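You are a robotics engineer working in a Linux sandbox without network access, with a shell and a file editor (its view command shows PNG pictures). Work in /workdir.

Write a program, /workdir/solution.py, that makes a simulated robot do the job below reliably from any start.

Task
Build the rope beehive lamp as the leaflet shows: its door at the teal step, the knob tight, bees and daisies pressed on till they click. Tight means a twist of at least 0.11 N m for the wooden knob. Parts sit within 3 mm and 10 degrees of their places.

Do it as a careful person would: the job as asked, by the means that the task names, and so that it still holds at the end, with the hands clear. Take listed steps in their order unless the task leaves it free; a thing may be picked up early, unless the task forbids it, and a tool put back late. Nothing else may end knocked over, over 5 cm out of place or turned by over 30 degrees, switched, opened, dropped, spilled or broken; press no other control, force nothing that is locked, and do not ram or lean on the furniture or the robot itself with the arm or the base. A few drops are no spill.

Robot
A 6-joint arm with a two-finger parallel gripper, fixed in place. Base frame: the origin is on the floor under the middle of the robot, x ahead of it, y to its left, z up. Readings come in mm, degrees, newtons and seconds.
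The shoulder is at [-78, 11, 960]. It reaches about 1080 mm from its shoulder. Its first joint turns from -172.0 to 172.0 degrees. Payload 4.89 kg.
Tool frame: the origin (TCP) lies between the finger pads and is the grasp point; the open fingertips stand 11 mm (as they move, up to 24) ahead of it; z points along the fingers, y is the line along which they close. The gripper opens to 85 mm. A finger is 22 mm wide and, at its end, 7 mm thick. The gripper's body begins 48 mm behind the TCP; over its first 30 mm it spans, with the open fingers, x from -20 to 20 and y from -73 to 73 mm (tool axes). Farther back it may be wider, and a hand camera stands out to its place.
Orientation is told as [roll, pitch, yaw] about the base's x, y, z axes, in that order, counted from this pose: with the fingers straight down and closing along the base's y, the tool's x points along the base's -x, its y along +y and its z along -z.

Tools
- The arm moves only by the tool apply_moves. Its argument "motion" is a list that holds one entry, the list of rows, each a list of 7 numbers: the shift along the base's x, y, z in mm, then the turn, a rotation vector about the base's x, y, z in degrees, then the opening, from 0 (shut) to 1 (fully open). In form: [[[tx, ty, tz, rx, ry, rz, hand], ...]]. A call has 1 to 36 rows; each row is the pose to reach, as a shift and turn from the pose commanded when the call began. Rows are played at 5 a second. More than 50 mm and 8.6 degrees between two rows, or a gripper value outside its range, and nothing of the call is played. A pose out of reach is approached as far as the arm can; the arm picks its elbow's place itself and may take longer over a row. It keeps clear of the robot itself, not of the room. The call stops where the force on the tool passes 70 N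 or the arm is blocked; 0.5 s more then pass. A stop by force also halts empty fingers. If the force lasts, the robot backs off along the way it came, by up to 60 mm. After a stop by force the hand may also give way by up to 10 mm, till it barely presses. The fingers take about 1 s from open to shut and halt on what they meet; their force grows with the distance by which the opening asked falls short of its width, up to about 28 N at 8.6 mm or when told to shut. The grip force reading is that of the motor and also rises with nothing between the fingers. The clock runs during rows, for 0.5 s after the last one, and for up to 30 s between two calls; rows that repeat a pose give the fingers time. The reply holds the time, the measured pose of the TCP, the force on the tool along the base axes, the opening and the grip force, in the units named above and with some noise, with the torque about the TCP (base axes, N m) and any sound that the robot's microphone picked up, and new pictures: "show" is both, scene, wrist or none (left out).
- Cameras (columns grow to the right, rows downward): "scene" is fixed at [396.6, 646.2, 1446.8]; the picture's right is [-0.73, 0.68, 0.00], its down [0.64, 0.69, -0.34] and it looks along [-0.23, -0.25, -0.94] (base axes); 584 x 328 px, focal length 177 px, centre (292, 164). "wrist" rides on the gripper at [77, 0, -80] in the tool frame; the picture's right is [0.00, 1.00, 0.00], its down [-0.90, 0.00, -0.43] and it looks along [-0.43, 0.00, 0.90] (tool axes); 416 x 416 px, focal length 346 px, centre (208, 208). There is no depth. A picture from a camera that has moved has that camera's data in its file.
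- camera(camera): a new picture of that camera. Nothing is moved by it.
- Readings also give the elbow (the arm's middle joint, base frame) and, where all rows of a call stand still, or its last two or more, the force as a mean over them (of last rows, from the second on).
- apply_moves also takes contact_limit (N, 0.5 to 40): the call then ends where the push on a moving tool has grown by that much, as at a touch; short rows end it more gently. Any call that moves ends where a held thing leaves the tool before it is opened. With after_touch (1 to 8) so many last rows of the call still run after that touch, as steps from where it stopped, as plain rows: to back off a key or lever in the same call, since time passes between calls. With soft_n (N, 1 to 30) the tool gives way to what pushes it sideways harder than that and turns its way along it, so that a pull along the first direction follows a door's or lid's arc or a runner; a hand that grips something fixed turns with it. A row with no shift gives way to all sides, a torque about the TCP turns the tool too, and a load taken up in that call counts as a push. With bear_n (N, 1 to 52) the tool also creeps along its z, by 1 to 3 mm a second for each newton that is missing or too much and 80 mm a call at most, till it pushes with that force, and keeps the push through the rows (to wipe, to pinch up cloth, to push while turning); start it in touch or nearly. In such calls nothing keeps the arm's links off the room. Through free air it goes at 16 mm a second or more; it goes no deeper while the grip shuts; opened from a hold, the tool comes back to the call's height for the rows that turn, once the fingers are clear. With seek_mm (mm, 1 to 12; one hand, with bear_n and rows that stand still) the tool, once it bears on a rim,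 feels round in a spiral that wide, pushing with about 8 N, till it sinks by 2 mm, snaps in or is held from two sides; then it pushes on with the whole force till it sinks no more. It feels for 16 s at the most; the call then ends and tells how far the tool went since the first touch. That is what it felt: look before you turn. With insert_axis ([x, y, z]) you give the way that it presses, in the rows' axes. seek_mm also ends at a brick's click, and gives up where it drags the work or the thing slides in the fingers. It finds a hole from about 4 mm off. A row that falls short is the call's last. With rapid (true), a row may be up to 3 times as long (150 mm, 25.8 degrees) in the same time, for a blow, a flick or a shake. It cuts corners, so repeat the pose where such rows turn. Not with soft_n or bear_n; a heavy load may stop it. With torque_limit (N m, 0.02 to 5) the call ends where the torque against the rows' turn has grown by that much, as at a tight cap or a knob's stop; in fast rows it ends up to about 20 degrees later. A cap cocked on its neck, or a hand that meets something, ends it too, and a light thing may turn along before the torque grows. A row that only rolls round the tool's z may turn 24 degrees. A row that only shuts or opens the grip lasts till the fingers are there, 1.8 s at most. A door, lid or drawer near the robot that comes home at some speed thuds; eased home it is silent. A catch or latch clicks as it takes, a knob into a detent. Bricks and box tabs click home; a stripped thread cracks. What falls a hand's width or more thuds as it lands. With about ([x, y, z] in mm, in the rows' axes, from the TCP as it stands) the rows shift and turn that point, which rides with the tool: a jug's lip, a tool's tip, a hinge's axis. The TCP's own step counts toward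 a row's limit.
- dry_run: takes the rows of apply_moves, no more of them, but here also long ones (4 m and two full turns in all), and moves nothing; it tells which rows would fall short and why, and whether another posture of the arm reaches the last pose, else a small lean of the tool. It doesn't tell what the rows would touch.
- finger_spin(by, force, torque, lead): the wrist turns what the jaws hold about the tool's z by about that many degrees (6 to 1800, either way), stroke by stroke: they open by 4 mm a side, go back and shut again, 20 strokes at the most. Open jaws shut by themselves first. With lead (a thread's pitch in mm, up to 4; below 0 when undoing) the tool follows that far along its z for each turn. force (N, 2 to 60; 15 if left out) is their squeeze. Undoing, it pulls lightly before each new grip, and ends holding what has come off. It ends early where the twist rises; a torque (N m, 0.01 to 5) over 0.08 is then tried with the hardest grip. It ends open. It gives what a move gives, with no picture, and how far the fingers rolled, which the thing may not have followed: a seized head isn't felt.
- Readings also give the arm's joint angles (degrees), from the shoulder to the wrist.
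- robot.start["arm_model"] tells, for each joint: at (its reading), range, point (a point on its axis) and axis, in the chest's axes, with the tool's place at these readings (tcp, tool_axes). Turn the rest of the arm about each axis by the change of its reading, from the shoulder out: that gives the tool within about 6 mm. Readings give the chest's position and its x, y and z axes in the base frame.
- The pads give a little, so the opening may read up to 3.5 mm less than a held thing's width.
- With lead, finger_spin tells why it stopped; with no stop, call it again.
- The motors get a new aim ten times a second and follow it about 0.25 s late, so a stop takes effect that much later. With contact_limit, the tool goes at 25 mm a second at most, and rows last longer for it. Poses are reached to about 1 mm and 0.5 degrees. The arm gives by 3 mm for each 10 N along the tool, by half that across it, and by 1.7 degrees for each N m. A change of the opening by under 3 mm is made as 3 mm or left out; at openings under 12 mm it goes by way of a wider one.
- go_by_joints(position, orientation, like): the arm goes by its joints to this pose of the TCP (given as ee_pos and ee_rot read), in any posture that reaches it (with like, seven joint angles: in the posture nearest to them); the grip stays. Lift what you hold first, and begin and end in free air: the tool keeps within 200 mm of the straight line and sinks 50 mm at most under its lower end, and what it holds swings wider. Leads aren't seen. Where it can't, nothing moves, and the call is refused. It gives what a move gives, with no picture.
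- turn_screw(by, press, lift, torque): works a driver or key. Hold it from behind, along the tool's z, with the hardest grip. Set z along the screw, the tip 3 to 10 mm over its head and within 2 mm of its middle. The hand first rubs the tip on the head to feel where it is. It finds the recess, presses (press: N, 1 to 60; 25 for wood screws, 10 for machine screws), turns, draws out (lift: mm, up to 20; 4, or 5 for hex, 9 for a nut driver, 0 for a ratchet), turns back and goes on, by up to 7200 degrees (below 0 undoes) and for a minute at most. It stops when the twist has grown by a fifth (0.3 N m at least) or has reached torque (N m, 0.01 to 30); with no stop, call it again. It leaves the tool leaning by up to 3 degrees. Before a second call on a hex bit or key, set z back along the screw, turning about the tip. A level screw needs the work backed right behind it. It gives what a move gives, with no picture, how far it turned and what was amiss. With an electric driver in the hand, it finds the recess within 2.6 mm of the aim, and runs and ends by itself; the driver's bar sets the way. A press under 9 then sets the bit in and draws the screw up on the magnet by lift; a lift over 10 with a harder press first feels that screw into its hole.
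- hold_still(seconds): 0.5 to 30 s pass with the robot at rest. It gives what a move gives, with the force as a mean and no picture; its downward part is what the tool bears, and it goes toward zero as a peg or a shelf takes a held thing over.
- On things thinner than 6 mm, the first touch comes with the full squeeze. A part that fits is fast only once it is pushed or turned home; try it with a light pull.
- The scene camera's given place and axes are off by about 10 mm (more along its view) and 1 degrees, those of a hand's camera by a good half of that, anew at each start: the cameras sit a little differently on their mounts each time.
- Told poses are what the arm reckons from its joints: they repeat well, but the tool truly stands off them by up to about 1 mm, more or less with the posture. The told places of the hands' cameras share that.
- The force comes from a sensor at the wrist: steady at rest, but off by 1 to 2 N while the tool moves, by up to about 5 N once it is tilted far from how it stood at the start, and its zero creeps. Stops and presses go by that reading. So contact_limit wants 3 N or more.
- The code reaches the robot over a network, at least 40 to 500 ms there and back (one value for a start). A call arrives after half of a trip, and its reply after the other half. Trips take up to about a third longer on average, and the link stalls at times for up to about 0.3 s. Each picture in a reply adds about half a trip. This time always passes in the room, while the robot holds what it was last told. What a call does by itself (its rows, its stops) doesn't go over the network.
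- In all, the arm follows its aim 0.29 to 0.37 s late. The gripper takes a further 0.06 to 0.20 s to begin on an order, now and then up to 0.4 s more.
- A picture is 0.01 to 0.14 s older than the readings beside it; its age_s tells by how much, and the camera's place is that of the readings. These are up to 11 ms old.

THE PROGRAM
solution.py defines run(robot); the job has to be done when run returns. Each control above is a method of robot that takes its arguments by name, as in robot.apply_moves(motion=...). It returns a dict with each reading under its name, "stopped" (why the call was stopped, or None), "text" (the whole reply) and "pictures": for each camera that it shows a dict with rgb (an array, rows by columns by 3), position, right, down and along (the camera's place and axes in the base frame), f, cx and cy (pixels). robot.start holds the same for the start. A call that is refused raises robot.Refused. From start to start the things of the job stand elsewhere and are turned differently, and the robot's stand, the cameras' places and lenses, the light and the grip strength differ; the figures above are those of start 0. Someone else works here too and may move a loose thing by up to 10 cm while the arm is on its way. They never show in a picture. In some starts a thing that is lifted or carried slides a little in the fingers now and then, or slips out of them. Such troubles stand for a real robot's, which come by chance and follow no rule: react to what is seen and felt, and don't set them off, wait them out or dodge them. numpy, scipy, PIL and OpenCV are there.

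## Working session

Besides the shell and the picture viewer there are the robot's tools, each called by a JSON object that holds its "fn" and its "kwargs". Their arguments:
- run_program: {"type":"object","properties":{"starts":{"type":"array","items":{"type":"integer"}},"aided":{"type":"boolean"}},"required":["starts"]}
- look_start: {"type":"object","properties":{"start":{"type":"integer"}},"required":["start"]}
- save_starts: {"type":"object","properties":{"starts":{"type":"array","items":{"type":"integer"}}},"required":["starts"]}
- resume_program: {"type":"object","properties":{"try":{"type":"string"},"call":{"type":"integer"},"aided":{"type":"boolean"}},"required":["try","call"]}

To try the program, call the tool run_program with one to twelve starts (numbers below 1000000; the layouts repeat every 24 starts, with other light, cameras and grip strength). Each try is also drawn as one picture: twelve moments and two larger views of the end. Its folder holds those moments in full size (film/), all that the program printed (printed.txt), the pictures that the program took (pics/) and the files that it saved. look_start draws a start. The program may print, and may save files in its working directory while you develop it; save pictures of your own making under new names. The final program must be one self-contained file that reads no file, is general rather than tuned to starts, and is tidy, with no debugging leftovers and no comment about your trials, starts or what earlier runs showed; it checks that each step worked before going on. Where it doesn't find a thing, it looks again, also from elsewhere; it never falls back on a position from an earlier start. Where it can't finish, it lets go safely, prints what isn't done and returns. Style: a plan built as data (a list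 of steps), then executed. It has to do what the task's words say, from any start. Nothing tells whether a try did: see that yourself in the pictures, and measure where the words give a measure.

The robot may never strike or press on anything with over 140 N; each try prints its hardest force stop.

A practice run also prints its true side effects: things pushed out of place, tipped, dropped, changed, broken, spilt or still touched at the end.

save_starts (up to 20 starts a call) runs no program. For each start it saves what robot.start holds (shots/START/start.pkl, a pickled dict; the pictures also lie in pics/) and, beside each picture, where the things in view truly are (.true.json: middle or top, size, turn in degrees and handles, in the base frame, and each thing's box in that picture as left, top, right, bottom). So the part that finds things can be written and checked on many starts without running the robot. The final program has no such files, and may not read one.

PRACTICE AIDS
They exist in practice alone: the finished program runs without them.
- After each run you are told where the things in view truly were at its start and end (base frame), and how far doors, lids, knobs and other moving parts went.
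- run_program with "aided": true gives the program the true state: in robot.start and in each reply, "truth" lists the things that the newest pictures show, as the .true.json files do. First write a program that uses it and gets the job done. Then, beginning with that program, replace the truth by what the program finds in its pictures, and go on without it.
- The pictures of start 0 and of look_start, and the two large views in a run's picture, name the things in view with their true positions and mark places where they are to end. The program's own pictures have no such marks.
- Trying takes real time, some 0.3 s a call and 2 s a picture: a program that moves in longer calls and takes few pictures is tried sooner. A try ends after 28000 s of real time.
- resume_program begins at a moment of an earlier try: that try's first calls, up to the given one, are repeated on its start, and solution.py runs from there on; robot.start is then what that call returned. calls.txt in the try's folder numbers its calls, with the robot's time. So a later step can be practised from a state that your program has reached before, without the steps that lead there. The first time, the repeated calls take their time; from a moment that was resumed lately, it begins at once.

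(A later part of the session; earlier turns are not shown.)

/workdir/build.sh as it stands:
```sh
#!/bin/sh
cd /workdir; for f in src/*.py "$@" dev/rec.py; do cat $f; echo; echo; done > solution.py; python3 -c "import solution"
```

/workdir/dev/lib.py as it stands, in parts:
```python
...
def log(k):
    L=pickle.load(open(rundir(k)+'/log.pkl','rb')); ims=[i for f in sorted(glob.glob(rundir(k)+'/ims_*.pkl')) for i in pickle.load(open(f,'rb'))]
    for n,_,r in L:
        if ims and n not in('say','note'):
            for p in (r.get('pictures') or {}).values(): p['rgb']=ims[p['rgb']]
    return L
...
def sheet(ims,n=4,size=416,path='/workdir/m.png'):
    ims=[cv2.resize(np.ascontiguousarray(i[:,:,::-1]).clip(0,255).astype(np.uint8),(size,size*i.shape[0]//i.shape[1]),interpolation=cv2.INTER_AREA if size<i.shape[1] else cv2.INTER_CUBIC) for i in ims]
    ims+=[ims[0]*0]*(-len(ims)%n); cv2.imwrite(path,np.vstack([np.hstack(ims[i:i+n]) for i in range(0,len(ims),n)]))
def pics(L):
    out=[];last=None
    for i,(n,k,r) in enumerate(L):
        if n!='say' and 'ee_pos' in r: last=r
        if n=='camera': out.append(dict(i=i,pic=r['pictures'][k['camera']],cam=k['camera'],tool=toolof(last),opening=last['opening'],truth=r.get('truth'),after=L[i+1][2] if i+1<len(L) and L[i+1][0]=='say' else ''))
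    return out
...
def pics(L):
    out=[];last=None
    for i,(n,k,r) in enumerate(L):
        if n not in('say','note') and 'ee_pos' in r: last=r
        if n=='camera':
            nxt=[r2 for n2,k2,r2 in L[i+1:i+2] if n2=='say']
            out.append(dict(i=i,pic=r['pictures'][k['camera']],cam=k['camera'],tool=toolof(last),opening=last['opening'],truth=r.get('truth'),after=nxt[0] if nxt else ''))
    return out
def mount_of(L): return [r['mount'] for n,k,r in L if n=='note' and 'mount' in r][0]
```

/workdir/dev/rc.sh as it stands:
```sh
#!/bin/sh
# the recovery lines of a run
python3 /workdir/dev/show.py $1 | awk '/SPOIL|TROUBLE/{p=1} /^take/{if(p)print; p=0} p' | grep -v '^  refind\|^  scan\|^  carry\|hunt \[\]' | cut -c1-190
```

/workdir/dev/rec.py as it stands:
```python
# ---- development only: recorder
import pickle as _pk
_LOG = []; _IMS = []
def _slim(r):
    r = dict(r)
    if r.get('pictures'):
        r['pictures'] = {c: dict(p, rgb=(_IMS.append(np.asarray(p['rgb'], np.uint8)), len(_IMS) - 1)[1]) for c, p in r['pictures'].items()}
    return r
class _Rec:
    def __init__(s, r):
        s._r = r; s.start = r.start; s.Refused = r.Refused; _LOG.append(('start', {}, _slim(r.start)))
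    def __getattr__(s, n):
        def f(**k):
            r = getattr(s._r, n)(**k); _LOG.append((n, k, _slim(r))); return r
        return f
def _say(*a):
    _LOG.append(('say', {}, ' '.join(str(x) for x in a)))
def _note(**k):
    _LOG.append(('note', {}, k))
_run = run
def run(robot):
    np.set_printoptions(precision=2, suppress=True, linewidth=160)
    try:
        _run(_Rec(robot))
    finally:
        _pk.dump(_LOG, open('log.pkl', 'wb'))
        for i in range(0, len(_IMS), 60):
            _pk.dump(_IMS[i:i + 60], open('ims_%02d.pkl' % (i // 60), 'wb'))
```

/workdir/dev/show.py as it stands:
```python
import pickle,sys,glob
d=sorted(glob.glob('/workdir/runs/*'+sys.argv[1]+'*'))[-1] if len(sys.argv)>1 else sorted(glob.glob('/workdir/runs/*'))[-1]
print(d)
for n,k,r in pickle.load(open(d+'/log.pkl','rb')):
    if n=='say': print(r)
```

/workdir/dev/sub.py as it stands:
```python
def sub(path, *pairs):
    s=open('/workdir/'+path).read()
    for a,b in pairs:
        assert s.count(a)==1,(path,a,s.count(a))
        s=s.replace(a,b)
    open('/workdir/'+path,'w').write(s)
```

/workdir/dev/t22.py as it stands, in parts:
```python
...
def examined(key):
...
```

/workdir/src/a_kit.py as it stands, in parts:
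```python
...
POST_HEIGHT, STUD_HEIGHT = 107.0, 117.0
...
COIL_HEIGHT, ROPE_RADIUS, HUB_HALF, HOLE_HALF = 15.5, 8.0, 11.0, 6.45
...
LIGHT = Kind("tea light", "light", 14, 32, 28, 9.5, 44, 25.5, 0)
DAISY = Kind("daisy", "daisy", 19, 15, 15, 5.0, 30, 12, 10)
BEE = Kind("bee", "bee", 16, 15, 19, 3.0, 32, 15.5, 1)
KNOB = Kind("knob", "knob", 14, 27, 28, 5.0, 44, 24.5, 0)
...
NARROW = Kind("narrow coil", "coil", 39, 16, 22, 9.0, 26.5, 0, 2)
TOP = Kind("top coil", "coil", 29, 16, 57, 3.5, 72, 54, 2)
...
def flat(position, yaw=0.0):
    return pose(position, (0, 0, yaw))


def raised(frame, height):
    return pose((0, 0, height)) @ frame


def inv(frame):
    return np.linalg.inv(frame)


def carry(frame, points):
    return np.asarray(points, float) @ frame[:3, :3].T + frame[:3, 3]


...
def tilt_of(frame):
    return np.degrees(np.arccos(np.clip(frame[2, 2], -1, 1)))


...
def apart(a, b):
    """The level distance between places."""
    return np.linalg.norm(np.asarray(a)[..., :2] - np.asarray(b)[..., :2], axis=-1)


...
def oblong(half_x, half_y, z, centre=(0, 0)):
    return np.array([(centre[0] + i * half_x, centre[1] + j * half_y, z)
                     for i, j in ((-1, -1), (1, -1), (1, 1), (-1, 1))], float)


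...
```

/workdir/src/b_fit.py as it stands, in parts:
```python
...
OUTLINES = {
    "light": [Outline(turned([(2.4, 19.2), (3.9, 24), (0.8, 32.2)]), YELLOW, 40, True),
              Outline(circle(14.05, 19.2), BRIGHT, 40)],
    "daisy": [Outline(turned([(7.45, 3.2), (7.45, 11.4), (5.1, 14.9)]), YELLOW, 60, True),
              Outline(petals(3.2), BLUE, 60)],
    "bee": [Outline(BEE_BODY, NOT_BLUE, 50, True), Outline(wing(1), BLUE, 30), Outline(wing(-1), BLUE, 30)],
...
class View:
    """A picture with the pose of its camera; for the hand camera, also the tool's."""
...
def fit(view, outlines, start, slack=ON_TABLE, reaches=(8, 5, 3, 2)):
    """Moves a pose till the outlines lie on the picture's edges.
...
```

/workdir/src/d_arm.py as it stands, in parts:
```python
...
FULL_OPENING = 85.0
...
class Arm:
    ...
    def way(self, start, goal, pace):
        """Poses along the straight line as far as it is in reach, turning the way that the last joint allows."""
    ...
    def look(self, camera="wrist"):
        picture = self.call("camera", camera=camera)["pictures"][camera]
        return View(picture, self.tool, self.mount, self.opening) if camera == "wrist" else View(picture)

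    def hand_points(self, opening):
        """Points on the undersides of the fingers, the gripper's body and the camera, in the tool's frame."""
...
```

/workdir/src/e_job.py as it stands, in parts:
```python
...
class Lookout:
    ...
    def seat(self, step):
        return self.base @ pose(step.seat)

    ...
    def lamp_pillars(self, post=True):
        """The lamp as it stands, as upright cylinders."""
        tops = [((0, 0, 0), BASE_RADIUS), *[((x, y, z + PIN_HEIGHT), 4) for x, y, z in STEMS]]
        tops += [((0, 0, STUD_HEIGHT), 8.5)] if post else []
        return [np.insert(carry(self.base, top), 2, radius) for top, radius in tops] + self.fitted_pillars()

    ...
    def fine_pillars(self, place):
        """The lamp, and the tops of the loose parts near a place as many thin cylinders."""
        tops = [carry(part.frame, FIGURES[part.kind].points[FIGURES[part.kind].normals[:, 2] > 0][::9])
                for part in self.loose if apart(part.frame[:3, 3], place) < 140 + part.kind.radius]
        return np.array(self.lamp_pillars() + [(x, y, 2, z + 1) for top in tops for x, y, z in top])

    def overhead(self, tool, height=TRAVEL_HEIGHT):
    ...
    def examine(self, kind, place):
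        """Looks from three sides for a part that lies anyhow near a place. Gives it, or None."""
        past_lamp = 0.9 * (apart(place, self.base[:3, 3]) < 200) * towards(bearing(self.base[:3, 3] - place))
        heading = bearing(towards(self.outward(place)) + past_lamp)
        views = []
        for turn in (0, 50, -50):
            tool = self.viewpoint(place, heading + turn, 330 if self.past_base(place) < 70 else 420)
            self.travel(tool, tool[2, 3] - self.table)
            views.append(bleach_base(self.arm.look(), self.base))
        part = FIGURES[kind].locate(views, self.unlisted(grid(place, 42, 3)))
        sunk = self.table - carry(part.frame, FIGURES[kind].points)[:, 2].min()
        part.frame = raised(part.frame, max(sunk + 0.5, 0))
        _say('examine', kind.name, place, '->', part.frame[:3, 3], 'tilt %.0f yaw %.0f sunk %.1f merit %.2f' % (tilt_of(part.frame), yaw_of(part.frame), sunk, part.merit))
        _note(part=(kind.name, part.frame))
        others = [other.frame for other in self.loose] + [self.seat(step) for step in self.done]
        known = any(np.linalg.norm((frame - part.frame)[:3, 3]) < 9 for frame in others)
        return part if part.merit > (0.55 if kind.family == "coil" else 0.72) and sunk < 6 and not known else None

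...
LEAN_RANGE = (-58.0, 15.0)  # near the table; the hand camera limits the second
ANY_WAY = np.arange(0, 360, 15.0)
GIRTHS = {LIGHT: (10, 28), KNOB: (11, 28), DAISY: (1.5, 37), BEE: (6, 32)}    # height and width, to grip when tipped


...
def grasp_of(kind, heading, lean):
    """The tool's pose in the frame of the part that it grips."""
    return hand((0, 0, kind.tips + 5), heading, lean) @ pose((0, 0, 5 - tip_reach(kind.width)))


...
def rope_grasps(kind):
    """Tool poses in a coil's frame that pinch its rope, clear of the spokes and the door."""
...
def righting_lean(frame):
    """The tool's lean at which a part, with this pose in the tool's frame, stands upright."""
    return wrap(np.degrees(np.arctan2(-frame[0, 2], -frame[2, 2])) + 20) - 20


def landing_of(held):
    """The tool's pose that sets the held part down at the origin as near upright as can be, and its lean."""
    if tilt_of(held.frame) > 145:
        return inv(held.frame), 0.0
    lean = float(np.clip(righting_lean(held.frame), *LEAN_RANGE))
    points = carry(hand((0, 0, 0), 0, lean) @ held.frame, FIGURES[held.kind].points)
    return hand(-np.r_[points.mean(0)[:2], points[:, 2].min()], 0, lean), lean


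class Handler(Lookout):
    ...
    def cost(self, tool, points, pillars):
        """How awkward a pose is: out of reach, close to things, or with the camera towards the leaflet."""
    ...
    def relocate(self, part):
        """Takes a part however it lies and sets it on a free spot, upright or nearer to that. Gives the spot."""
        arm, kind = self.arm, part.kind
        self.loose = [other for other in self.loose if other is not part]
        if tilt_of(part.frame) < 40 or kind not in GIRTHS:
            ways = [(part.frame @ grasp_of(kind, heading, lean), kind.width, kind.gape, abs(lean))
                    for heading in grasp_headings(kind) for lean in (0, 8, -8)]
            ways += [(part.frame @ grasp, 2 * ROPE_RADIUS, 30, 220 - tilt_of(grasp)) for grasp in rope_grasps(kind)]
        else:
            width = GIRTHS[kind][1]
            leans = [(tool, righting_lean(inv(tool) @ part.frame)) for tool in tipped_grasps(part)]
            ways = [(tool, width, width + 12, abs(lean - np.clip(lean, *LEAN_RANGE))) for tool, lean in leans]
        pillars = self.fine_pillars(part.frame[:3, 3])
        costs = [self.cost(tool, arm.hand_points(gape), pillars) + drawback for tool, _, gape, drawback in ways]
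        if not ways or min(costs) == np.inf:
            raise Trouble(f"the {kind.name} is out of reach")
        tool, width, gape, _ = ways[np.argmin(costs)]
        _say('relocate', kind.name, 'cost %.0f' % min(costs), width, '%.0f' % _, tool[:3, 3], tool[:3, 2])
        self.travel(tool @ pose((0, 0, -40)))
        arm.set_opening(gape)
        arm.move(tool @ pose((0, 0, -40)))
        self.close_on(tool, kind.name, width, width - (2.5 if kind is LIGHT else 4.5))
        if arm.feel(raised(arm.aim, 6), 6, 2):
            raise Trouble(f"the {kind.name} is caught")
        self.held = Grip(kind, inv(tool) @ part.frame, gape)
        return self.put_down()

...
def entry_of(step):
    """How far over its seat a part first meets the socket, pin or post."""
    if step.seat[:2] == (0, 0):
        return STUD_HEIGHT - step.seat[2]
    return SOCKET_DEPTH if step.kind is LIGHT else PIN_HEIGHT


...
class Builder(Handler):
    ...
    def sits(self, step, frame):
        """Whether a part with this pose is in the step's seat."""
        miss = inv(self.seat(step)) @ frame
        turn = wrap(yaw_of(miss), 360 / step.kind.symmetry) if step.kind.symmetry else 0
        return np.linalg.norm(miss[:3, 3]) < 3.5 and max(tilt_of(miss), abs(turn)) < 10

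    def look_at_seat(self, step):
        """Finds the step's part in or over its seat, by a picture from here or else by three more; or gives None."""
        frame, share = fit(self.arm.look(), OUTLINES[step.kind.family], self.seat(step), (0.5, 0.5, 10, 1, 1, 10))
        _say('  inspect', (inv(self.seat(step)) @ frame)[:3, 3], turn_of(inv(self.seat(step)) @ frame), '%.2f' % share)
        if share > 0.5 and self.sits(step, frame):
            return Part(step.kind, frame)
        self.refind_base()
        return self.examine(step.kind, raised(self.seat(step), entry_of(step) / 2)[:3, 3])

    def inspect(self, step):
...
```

View /workdir/m.png

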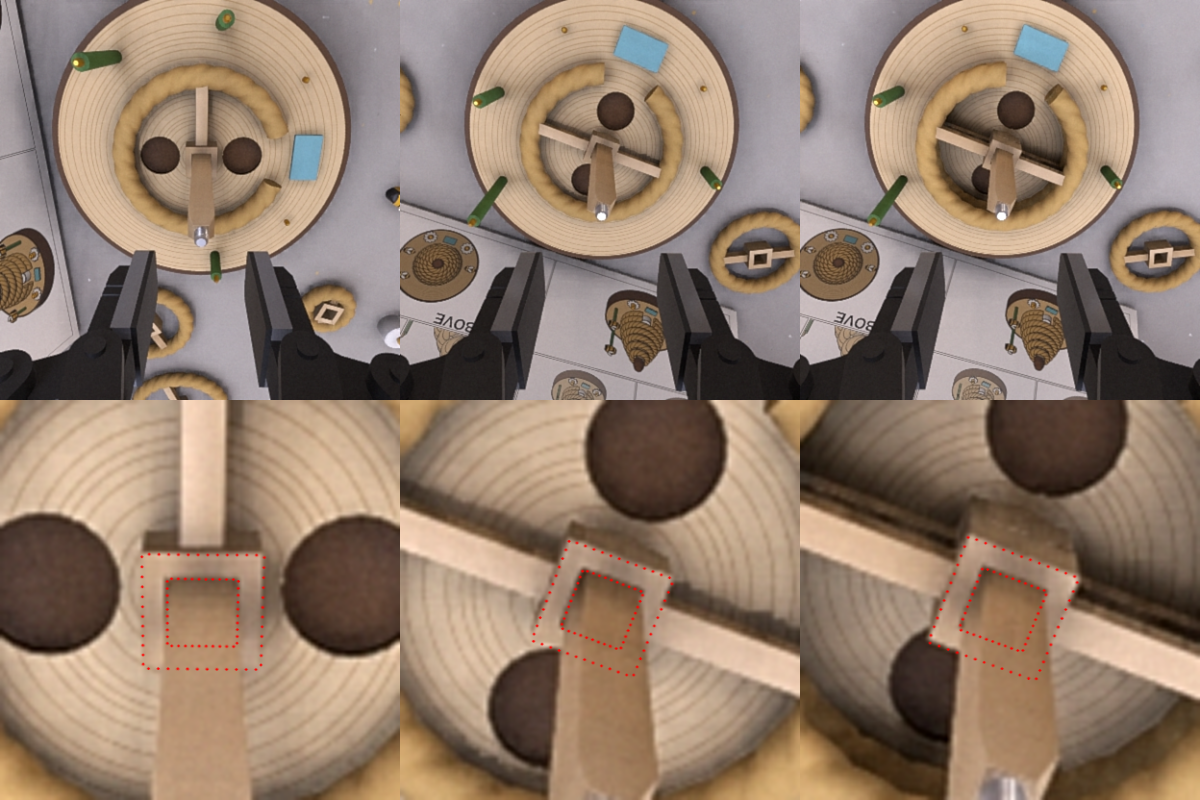

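```bash
cd /workdir && cat > dev/t32.py <<'EOF'
import sys; sys.path.insert(0,'/workdir/dev')
from lib import *
for key in sys.argv[1:]:
  L=log(key); P=pics(L); M=mount_of(L); table=[r['table'] for n,k,r in L if n=='note' and 'mount' in r][0]
  for p in P:
    if p['after'].startswith('  inspect'):
        b=[t for t in p['truth'] if 'base' in t['name']][0]; base=flat([*b['centre'][:2],table+32],b['yaw'])
        n=sum('coil' in t['name'] and apart(t['centre'],b['centre'])<5 for t in p['truth'])
        last=[r for n_,k,r in L[:p['i']] if n_=='say' and r.startswith('take')][-1]
        if 'coil' not in last: continue
        n=int(last[last.index('layer')+6])
        out=[]
        for layer in (n-1,n):
          for hide in (0,1):
            v=View(p['pic'],p['tool'],M,p['opening']); seat=raised(base,15.5*layer)
            if hide and layer<6: v.hide(carry(base,np.vstack([oblong(5,5,z) for z in (15.5*(layer+1)+3,107)])))
            f,s=fit(v,OUTLINES['coil'],seat,(0.5,0.5,10,1,1,10)); out.append('%.2f z%5.1f'%(s,(inv(seat)@f)[2,3]))
        print(key,n,' | '.join(out))
EOF
python3 dev/t32.py 023_start11 023_start7 018_start11 014_start1
```

```text
023_start11 1 0.48 z  0.2 | 0.61 z  0.1 | 0.48 z-14.8 | 0.62 z-14.8
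023_start11 1 0.58 z -0.1 | 0.84 z -0.1 | 0.58 z-14.9 | 0.80 z-14.9
023_start11 2 0.62 z -0.1 | 0.90 z -0.2 | 0.62 z-15.2 | 0.85 z-15.2
023_start7 1 0.52 z -2.7 | 0.68 z -2.7 | 0.27 z -0.8 | 0.33 z -1.4
023_start7 2 0.75 z  0.2 | 0.97 z  0.1 | 0.75 z-15.0 | 0.97 z-15.1
018_start11 1 0.70 z -0.7 | 0.93 z -0.8 | 0.70 z-15.8 | 0.93 z-15.9
018_start11 2 0.66 z  0.3 | 0.83 z  0.3 | 0.66 z-14.9 | 0.81 z-14.9
```

```bash
cd /workdir && python3 - <<'EOF'
import sys; sys.path.insert(0,'dev')
from sub import sub
sub('src/e_job.py',
('''        frame, share = fit(self.arm.look(), OUTLINES[step.kind.family], self.seat(step), (0.5, 0.5, 10, 1, 1, 10))
''','''        view, seat, top = self.arm.look(), self.seat(step), step.seat[2] + step.kind.height + 3
        if step.kind.family == "coil" and top < POST_HEIGHT:
            view.hide(carry(self.base, np.vstack([oblong(5, 5, z) for z in (top, POST_HEIGHT)])))
        frame, share = fit(view, OUTLINES[step.kind.family], seat, (0.5, 0.5, 10, 1, 1, 10))
'''),
('''        return self.examine(step.kind, raised(self.seat(step), entry_of(step) / 2)[:3, 3])
''','''        parts = [self.examine(step.kind, raised(self.seat(step), height)[:3, 3])
                 for height in np.arange(0, entry_of(step) + 20, 80)]
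        return max(filter(None, parts), key=lambda part: part.merit, default=None)
'''),
("by a picture from here or else by three more","by a picture from here or else by closer study"),
("return np.linalg.norm(miss[:3, 3]) < 3.5 and max(","return np.hypot(*miss[:2, 3]) < 3 and -6 < miss[2, 3] < 3 and max("),
('(0.55 if kind.family == "coil" else 0.72)','(0.45 if kind.family == "coil" else 0.68)'),
('''GIRTHS = {LIGHT: (10, 28), KNOB: (11, 28), DAISY: (1.5, 37), BEE: (6, 32)}    # height and width, to grip when tipped
''','''# Where a tipped part is gripped: the height over its underside, and its width there.
GIRTHS = {LIGHT: (10, 28), KNOB: (11, 28), DAISY: (1.5, 37), BEE: (6, 32), TOP: (8, 57), NARROW: (8, 77)}
'''),
('''        if tilt_of(part.frame) < 40 or kind not in GIRTHS:
            ways = [(part.frame @ grasp_of(kind, heading, lean), kind.width, kind.gape, abs(lean))
                    for heading in grasp_headings(kind) for lean in (0, 8, -8)]
            ways += [(part.frame @ grasp, 2 * ROPE_RADIUS, 30, 220 - tilt_of(grasp)) for grasp in rope_grasps(kind)]
        else:
            width = GIRTHS[kind][1]
            leans = [(tool, righting_lean(inv(tool) @ part.frame)) for tool in tipped_grasps(part)]
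            ways = [(tool, width, width + 12, abs(lean - np.clip(lean, *LEAN_RANGE))) for tool, lean in leans]
        pillars = self.fine_pillars(part.frame[:3, 3])
        costs = [self.cost(tool, arm.hand_points(gape), pillars) + drawback for tool, _, gape, drawback in ways]
''','''        ways = [way for way in ways_to_lift(part) if tilt_of(way[0]) > 135]
        pillars = self.fine_pillars(part.frame[:3, 3])
        costs = [self.cost(tool, arm.hand_points(gape), pillars) + drawback + 0.5 * (180 - tilt_of(tool))
                 for tool, _, gape, drawback in ways]
'''),
('''def landing_of(held):''','''def ways_to_lift(part):
    """The grasps for a part that lies anyhow: (tool pose, width, gape, drawback)."""
    kind = part.kind
    for heading in grasp_headings(kind):
        for lean in (0, 8, -8, 16):
            yield part.frame @ grasp_of(kind, heading, lean), kind.width, kind.gape, abs(lean)
    for grasp in rope_grasps(kind):
        yield part.frame @ grasp, 2 * ROPE_RADIUS, 30, 220 - tilt_of(grasp)
    for tool in tipped_grasps(part) if kind in GIRTHS and tilt_of(part.frame) > 25 else ():
        width, lean = GIRTHS[kind][1], righting_lean(inv(tool) @ part.frame)
        yield tool, width, min(width + 12, FULL_OPENING), 20 + abs(lean - np.clip(lean, *LEAN_RANGE))


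def landing_of(held):'''),
('''        return np.array(self.lamp_pillars() + [(x, y, 2, z + 1) for top in tops for x, y, z in top])
''','''        return np.array([(0, 0, np.inf, self.table - 6), *self.lamp_pillars(),
                         *[(x, y, 2, z + 1) for top in tops for x, y, z in top]])
'''),
('"""The lamp, and the tops of the loose parts near a place as many thin cylinders."""','"""The table, the lamp, and the tops of the loose parts near a place as many thin cylinders."""'),
)
EOF
sed -n '/^def tipped_grasps/,/^def righting/p' src/e_job.py
```

```text
def tipped_grasps(part):
    """Tool poses that pinch a tipped part along the axis about which it has to be turned."""
    height, width = GIRTHS[part.kind]
    middle = carry(part.frame, (0, 0, height))
    room = middle[2] - carry(part.frame, FIGURES[part.kind].points)[:, 2].min() - 1
    for angle in (0, 180) if part.kind is BEE else range(0, 360, 10):
        axis = part.frame[:3, :3] @ towards(angle)
        slope = np.degrees(np.arcsin(axis[2]))
        for lean in (-15, 0, 8, 15) if abs(slope) < (30 if part.kind is BEE else 10) else ():
            tool = flat(middle, bearing(axis) - 90) @ pose(turn=(slope, 0, 0)) @ hand((0, 0, 0), 0, lean)
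            depth = min(8, (room - 11 * abs(tool[2, 0])) / abs(tool[2, 2]))
            yield tool @ pose((0, 0, depth - tip_reach(width)))


def righting_lean(frame):
```

```bash
cd /workdir && cat > dev/d1.py <<'EOF'
_DRILLS = {0: ({0, 1, 3, 9, 10, 11, 12, 13, 14}, {6: [("at", -60, 75, 5)], 7: [("over", (4, 1), 25)], 8: [("at", -120, 50, 5)]}),
           1: ({0, 1, 2, 3, 4, 5, 6, 7, 8, 14}, {9: [("at", -100, 118, 5), "stop"], 10: [("at", -70, 118, 5), "stop"], 11: [("tip",), "stop"], 12: [("tip",)], 13: [("over", (3, 2), 0)]})}
EOF
./build.sh dev/x6.py dev/d1.py
```

```text
(no output)
```

{"fn": "run_program", "kwargs": {"starts": [31,9], "aided": true}}

```text
start 31: the program ran to its end; ended at 573 s after 260 calls; force stops 0; side effects: none; picture: runs/024_start31/film.png
truly, at the start (base frame, mm): wood slice base middle [713.0, 250.0, 815.0], turned -90.0 degrees; battery tea light middle [479.0, 389.0, 756.0], turned -9.0 degrees; battery tea light middle [495.0, 111.0, 756.0], turned -127.0 degrees; door rope coil middle [510.0, 559.0, 748.0], turned 46.0 degrees; door rope coil middle [518.0, -121.0, 748.0], turned 133.0 degrees; wide rope coil middle [805.0, 619.0, 748.0], turned -70.0 degrees; broad rope coil middle [834.0, -56.0, 748.0], turned 96.0 degrees; middle rope coil middle [732.0, 449.0, 748.0], turned -66.0 degrees; narrow rope coil middle [698.0, 47.0, 748.0], turned 84.0 degrees; top rope coil middle [546.0, 406.0, 748.0], turned -97.0 degrees; wooden knob middle [554.0, 91.0, 753.0], turned -137.0 degrees; resin bee middle [507.0, 182.0, 747.0], turned 0.0 degrees; wooden daisy middle [547.0, 283.0, 747.0], turned -64.0 degrees
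truly, at the end (base frame, mm): wood slice base middle [713.0, 250.0, 815.0], turned -90.0 degrees; battery tea light middle [495.0, 111.0, 756.0], turned -127.0 degrees; door rope coil middle [715.0, 249.0, 795.0], turned -92.0 degrees; door rope coil middle [714.0, 249.0, 780.0], turned -95.0 degrees; wide rope coil middle [713.0, 250.0, 811.0], turned 90.0 degrees; broad rope coil middle [713.0, 249.0, 826.0], turned 93.0 degrees; middle rope coil middle [713.0, 249.0, 842.0], turned 89.0 degrees; narrow rope coil middle [698.0, 47.0, 748.0], turned 84.0 degrees; top rope coil middle [546.0, 406.0, 748.0], turned -97.0 degrees; wooden knob middle [554.0, 91.0, 753.0], turned -137.0 degrees; resin bee middle [566.0, 212.0, 747.0], turned -79.0 degrees; wooden daisy middle [644.0, 304.0, 780.0], turned -126.0 degrees; leaflet middle [937.0, 250.0, 873.0], turned -90.0 degrees
wide coil (layer 3): spoiled on purpose
broad coil (layer 4): spoiled on purpose
middle coil (layer 5): spoiled on purpose

start 9: the program ran to its end; ended at 629 s after 297 calls; force stops 0; side effects: none; picture: runs/024_start9/film.png
truly, at the start (base frame, mm): wood slice base middle [398.0, 610.0, 815.0], turned -45.0 degrees; battery tea light middle [449.0, 357.0, 756.0], turned -150.0 degrees; battery tea light middle [178.0, 492.0, 756.0], turned 75.0 degrees; door rope coil middle [104.0, 751.0, 748.0], turned -51.0 degrees; door rope coil middle [570.0, 209.0, 748.0], turned 69.0 degrees; wide rope coil middle [221.0, 900.0, 748.0], turned -138.0 degrees; broad rope coil middle [690.0, 445.0, 748.0], turned -129.0 degrees; middle rope coil middle [303.0, 776.0, 748.0], turned -15.0 degrees; narrow rope coil middle [568.0, 515.0, 748.0], turned -127.0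 degrees; top rope coil middle [156.0, 593.0, 748.0], turned 19.0 degrees; wooden knob middle [485.0, 455.0, 753.0], turned 86.0 degrees; resin bee middle [280.0, 489.0, 747.0], turned 21.0 degrees; resin bee middle [398.0, 375.0, 747.0], turned 45.0 degrees; resin bee middle [318.0, 411.0, 747.0], turned -48.0 degrees; wooden daisy middle [231.0, 553.0, 747.0], turned 33.0 degrees; wooden daisy middle [555.0, 405.0, 747.0], turned 95.0 degrees
truly, at the end (base frame, mm): wood slice base middle [398.0, 610.0, 815.0], turned -45.0 degrees; battery tea light middle [178.0, 492.0, 756.0], turned 75.0 degrees; door rope coil middle [104.0, 751.0, 748.0], turned -51.0 degrees; door rope coil middle [570.0, 209.0, 748.0], turned 69.0 degrees; wide rope coil middle [221.0, 900.0, 748.0], turned -138.0 degrees; broad rope coil middle [690.0, 445.0, 748.0], turned -129.0 degrees; middle rope coil middle [303.0, 776.0, 748.0], turned -15.0 degrees; narrow rope coil middle [219.0, 671.0, 748.0], turned -124.0 degrees; top rope coil middle [519.0, 325.0, 748.0], turned -120.0 degrees; resin bee middle [280.0, 489.0, 747.0], turned 21.0 degrees; wooden daisy middle [231.0, 553.0, 747.0], turned 33.0 degrees; wooden daisy middle [555.0, 405.0, 747.0], turned 95.0 degrees; leaflet middle [556.0, 768.0, 873.0], turned -45.0 degrees
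narrow coil (layer 6): spoiled on purpose
narrow coil (layer 6): the fingers met something beside the narrow coil
narrow coil (layer 6) retrieved [array([218.11, 670.77, 739.9 ])]
top coil (layer 7): spoiled on purpose
top coil (layer 7) retrieved [array([518.48, 325.16, 739.9 ])]
knob: spoiled on purpose
knob: the fingers met something beside the knob
knob: the fingers met something beside the knob
knob: the fingers met something beside the knob
knob: the fingers met something beside the knob
knob: the fingers met something beside the knob
knob: the fingers met something beside the knob
GAVE UP the knob could not be fitted
```

```bash
cd /workdir && dev/rc.sh 024_start31 | grep -v "  hunt\|  base"; echo; dev/rc.sh 024_start9 | grep -v "  hunt\|  base" | head -44; python3 - <<'EOF'
import sys; sys.path.insert(0,'dev')
from lib import *
from t22 import *
E=examined('024_start9'); ims=[]
for kind,place,V,t,w in [E[0],[e for e in E if e[0] is KNOB][0]]:
    print(t); ims+=[V[0].rgb,V[1].rgb]
sheet(ims,4,400)
EOF
```

```text
SPOIL wide coil (layer 3) ('at', -60, 75, 5)
   drop from [647.51 212.54 819.85]
TROUBLE wide coil (layer 3) spoiled on purpose
examine wide coil [630.23 195.63 739.82] -> [630.41 196.   774.12] tilt 32 yaw 124 sunk -5.9 merit 0.49
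relocate wide coil cost 19 22 0 [616.98 187.69 799.46] [ 0.45  0.28 -0.85]
  grip 22.0 20.4
put [607.49 -65.87 739.82] cost -81 lean 0 room 46
  down [ 0.21 -0.13  2.52] [ 0.7  0.2 -0.1] [-21.0, 28.9, 0.0, 115.4, 144.5, 89.9, 9.0]
examine wide coil [605.57 -66.56 739.82] -> [608.13 -66.55 739.74] tilt 0 yaw -30 sunk 1.7 merit 0.84
take wide coil (layer 3) [608.1  -66.52 739.82] 150 cost 0.1 lean 0 180.0
SPOIL broad coil (layer 4) ('over', (4, 1), 25)
  held [ 0.24 -0.06 -0.25] [ 0.15  0.23 -0.31] 0.77 22.0
    shift 0.1 px
TROUBLE broad coil (layer 4) spoiled on purpose
  inspect [-0.16 -0.24  0.29] [ 0.4 -0.2  2.8] 0.83
take middle coil (layer 5) [731.75 448.61 739.82] -66 cost 5.0 lean 0 180.0
SPOIL middle coil (layer 5) ('at', -120, 50, 5)
   drop from [669.58 274.5  897.94]
TROUBLE middle coil (layer 5) spoiled on purpose
examine middle coil [585.43 286.38 739.82] -> [584.23 282.46 756.59] tilt 23 yaw -38 sunk 0.2 merit 0.64
relocate middle coil cost 13 22 0 [573.12 284.93 783.11] [ 0.38 -0.09 -0.92]
  grip 22.0 20.3
put [502.64 294.02 739.82] cost -98 lean 0 room 36
  down [ 0.46 -0.02 -0.38] [-0.1 -0.1  0. ] [19.0, 27.7, 0.0, 118.7, 146.4, 90.1, 34.0]
examine middle coil [499.47 291.51 739.82] -> [504.25 292.6  740.2 ] tilt 1 yaw -13 sunk 2.2 merit 0.79
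take middle coil (layer 5) [503.97 292.87 739.82] -15 cost 0.4 lean 0 180.0

SPOIL narrow coil (layer 6) ('at', -100, 118, 5)
   drop from [301.64 542.34 780.99]
TROUBLE narrow coil (layer 6) spoiled on purpose
examine narrow coil [301.11 536.32 739.9 ] -> [304.43 535.29 760.65] tilt 38 yaw 83 sunk 0.2 merit 0.65
relocate narrow coil cost 22 22 0 [287.78 524.07 786.65] [ 0.51  0.34 -0.79]
  touch [-0.16  0.45 -5.14] [-1.  -1.6  1.8]
TROUBLE narrow coil (layer 6) the fingers met something beside the narrow coil
examine narrow coil [299.19 534.01 739.9 ] -> [301.44 534.68 759.41] tilt 32 yaw -105 sunk -2.2 merit 0.65
relocate narrow coil cost 23 77 20 [298.05 532.13 772.2 ] [-0.02  0.03 -1.  ]
  grip 77.7 17.2
put [218.52 670.21 739.9 ] cost -74 lean 0 room 31
  down [-0.19  0.01  5.  ] [0.4 0.3 2.2] [58.5, 52.4, 0.0, 70.5, 97.0, 70.8, 34.1]
examine narrow coil [218.41 671.51 739.9 ] -> [218.11 670.77 741.04] tilt 3 yaw 56 sunk 1.3 merit 0.81
take top coil (layer 7) [156.47 593.18 739.9 ] -161 cost 0.9 lean 0 420.0
SPOIL top coil (layer 7) ('at', -70, 118, 5)
   drop from [348.61 503.28 780.97]
TROUBLE top coil (layer 7) spoiled on purpose
examine top coil [350.89 506.95 739.9 ] -> [349.8  507.62 762.79] tilt 61 yaw -174 sunk -0.1 merit 0.77
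relocate top coil cost 34 57 23 [347.59 500.94 778.03] [-0.03  0.01 -1.  ]
  grip 56.0 17.4
put [518.4  325.17 739.9 ] cost -70 lean -58 room 33
  down [ 0.59 -0.22  5.56] [-1.6 -0.3  6.1] [-1.8, 38.8, 0.0, 118.2, 132.2, 35.9, 60.1]
examine top coil [518.04 324.67 739.9 ] -> [518.48 325.16 740.69] tilt 2 yaw 60 sunk -1.0 merit 0.85
take knob [485.22 454.23 739.9 ] 0 cost 1.9 lean 0 90.0
SPOIL knob ('tip',)
put [518.4  505.17 739.9 ] cost -92 lean -58 room 37
  down [0.31 0.2  0.96] [-1.5 -1.   6. ] [17.2, 47.6, 0.0, 96.8, 124.9, 34.4, 66.9]
TROUBLE knob spoiled on purpose
examine knob [517.15 495.77 739.9 ] -> [516.49 510.28 755.75] tilt 96 yaw 35 sunk 1.1 merit 0.87
relocate knob cost 53 28 43 [524.66 497.76 769.62] [-0.14  0.22 -0.97]
  grip 26.9 17.6
put [518.33 505.07 739.9 ] cost -95 lean -58 room 37
  down [ 0.06  0.06 -0.31] [-1.6 -1.   6.4] [17.2, 48.0, 0.0, 97.0, 125.7, 34.3, 67.1]
examine knob [518.76 499.53 739.9 ] -> [519.48 501.95 767.35] tilt 173 yaw 16 sunk 7.5 merit 0.91
examine knob [374.76 598.53 739.9 ] -> [380.94 593.11 758.92] tilt 26 yaw -9 sunk -14.5 merit 0.80
relocate knob cost 367 28 20 [377.9  589.33 784.28] [-0.02  0.02 -1.  ]
  touch [  0.02   0.17 -21.22] [0.2 0.1 1.4]
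TROUBLE knob the fingers met something beside the knob
examine knob [380.5  594.72 739.9 ] -> [377.93 594.06 760.95] tilt 24 yaw -2 sunk -17.1 merit 0.81
relocate knob cost 272 28 16 [376.76 587.32 788.34] [ 0.04  0.14 -0.99]
  touch [-0.53 -0.25 -7.73] [ 0.  -0.8  2.4]
TROUBLE knob the fingers met something beside the knob
examine knob [379.34 594.7  739.9 ] -> [387.07 596.63 775.89] tilt 110 yaw -57 sunk -17.4 merit 0.78
relocate knob cost 346 28 73 [378.4  591.01 787.49] [ 0.04 -0.05 -1.  ]
{'name': 'narrow rope coil', 'centre': [301.0, 533.0, 767.0], 'size': [78.0, 78.0, 16.0], 'yaw': -108.0, 'tilt': 38, 'foot_top_z': [729.0, 806.0]}
{'name': 'wooden knob', 'centre': [524.0, 499.0, 754.0], 'size': [28.0, 28.0, 27.0], 'yaw': 32.0, 'tilt': 90, 'foot_top_z': [736.0, 771.0]}
```

View /workdir/m.png

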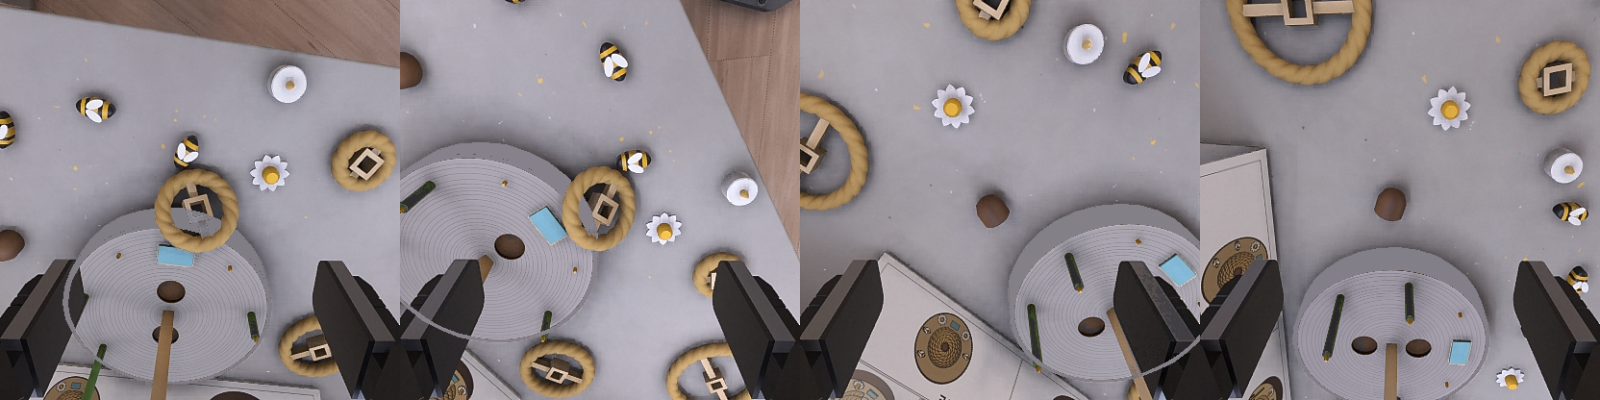

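```bash
cd /workdir; wc -l src/*.py dev/rec.py dev/x6.py dev/d1.py; cat build.sh; cat src/a_kit.py
```

```text
  165 src/a_kit.py
  234 src/b_fit.py
  159 src/c_find.py
  142 src/c_stray.py
  175 src/d_arm.py
  791 src/e_job.py
   28 dev/rec.py
   57 dev/x6.py
    2 dev/d1.py
 1753 total
#!/bin/sh
cd /workdir; for f in src/*.py "$@" dev/rec.py; do cat $f; echo; echo; done > solution.py; python3 -c "import solution"
"""Builds the rope beehive lamp as its leaflet shows.

Lengths are in mm, angles in degrees. A pose is a 4x4 matrix. A part's frame lies in the middle of
its underside. The base's frame lies at the foot of the post, with the teal step towards -y.
"""
from contextlib import suppress
from dataclasses import dataclass

import cv2
import numpy as np
from scipy import ndimage
from scipy.optimize import least_squares
from scipy.spatial import ConvexHull
from scipy.spatial.transform import Rotation


# ---------------------------------------------------------------- the kit and the plan

BASE_RADIUS, BASE_HEIGHT, WOOD_RADIUS = 108.0, 32.0, 103.9
STEP_Y, STEP_HALF, STEP_HEIGHT = -76.0, (17.0, 10.0), 2.9
POST_HEIGHT, STUD_HEIGHT = 107.0, 117.0
SOCKET_RADIUS, SOCKET_DEPTH = 14.3, 5.0
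PIN_HEIGHT = 6.5
COIL_HEIGHT, ROPE_RADIUS, HUB_HALF, HOLE_HALF = 15.5, 8.0, 11.0, 6.45
SOCKETS = [(0.0, 30.0), (0.0, -30.0)]
PEGS = [(-53.56, -68.56), (53.56, -68.56)]
STEMS = [(-86.15, -12.11, 30.0), (86.15, -12.11, 45.0), (66.65, 55.92, 70.0)]
KNOB_TORQUE, THREAD_PITCH = 0.11, 1.0


@dataclass(frozen=True)
class Kind:
    """A kind of part, and how the fingers take it."""
    name: str
    family: str
    radius: float
    height: float
    width: float        # between the pads
    tips: float         # height of the fingertips over the part's underside
    gape: float         # opening on the way down
    squeeze: float      # opening asked for to grip it
    symmetry: int       # like positions in one turn; 0 for a round part


LIGHT = Kind("tea light", "light", 14, 32, 28, 9.5, 44, 25.5, 0)
DAISY = Kind("daisy", "daisy", 19, 15, 15, 5.0, 30, 12, 10)
BEE = Kind("bee", "bee", 16, 15, 19, 3.0, 32, 15.5, 1)
KNOB = Kind("knob", "knob", 14, 27, 28, 5.0, 44, 24.5, 0)
DOOR = Kind("door coil", "coil", 62, 16, 22, 7.0, 34, 0, 1)
WIDE = Kind("wide coil", "coil", 60, 16, 22, 6.0, 34, 0, 2)
BROAD = Kind("broad coil", "coil", 55, 16, 22, 5.0, 34, 0, 2)
MIDDLE = Kind("middle coil", "coil", 48, 16, 22, 5.0, 32, 0, 2)
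NARROW = Kind("narrow coil", "coil", 39, 16, 22, 9.0, 26.5, 0, 2)
TOP = Kind("top coil", "coil", 29, 16, 57, 3.5, 72, 54, 2)
COILS = [DOOR, DOOR, WIDE, BROAD, MIDDLE, NARROW, TOP]


@dataclass(frozen=True)
class Step:
    """One part, the way it is fitted, and its seat in the base's frame."""
    name: str
    kind: Kind
    action: str
    seat: tuple


PLAN = [
    Step("rear tea light", LIGHT, "set_in", (*SOCKETS[0], -SOCKET_DEPTH)),
    Step("front tea light", LIGHT, "set_in", (*SOCKETS[1], -SOCKET_DEPTH)),
    Step("left daisy", DAISY, "press_on", (*PEGS[0], 0.0)),
    Step("right daisy", DAISY, "press_on", (*PEGS[1], 0.0)),
    *[Step(f"{kind.name} (layer {n + 1})", kind, "set_in", (0.0, 0.0, n * COIL_HEIGHT))
      for n, kind in enumerate(COILS)],
    Step("knob", KNOB, "screw_on", (0.0, 0.0, len(COILS) * COIL_HEIGHT)),
    Step("bee on the short stem", BEE, "press_on", STEMS[0]),
    Step("bee on the middle stem", BEE, "press_on", STEMS[1]),
    Step("bee on the tall stem", BEE, "press_on", STEMS[2]),
]


class Trouble(Exception):
    """Something did not go as planned."""


# ---------------------------------------------------------------- geometry

def pose(position=(0, 0, 0), turn=(0, 0, 0)):
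    """The pose with this origin and this rotation vector."""
    result = np.eye(4)
    result[:3, :3] = Rotation.from_rotvec(np.asarray(turn, float), degrees=True).as_matrix()
    result[:3, 3] = position
    return result


def flat(position, yaw=0.0):
    return pose(position, (0, 0, yaw))


def raised(frame, height):
    return pose((0, 0, height)) @ frame


def inv(frame):
    return np.linalg.inv(frame)


def carry(frame, points):
    return np.asarray(points, float) @ frame[:3, :3].T + frame[:3, 3]


def turn_of(frame):
    return Rotation.from_matrix(frame[:3, :3]).as_rotvec(degrees=True)


def yaw_of(frame):
    return np.degrees(np.arctan2(frame[1, 0], frame[0, 0]))


def tilt_of(frame):
    return np.degrees(np.arccos(np.clip(frame[2, 2], -1, 1)))


def wrap(angle, period=360.0):
    return (angle + period / 2) % period - period / 2


def bearing(vector):
    return np.degrees(np.arctan2(vector[1], vector[0]))


def towards(angle):
    return np.array([np.cos(np.radians(angle)), np.sin(np.radians(angle)), 0.0])


def apart(a, b):
    """The level distance between places."""
    return np.linalg.norm(np.asarray(a)[..., :2] - np.asarray(b)[..., :2], axis=-1)


def gap(a, b):
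    """The level distance between the origins of two poses."""
    return apart(a[:3, 3], b[:3, 3])


def hand(position, heading, lean=0.0):
    """A tool pose, fingers down. The camera looks towards `heading`; `lean` swings the tips that way."""
    return flat(position, heading) @ pose(turn=(0, 180 - lean, 0))


def circle(radius, z=0.0, centre=(0, 0), count=32):
    angles = np.arange(count) * 2 * np.pi / count
    return np.stack([centre[0] + radius * np.cos(angles), centre[1] + radius * np.sin(angles),
                     np.full(count, float(z))], 1)


def oblong(half_x, half_y, z, centre=(0, 0)):
    return np.array([(centre[0] + i * half_x, centre[1] + j * half_y, z)
                     for i, j in ((-1, -1), (1, -1), (1, 1), (-1, 1))], float)


def turned(profile, centre=(0, 0)):
    """Points on the round body with this (radius, height) profile."""
    return np.vstack([circle(radius, z, centre) for radius, z in profile])
```

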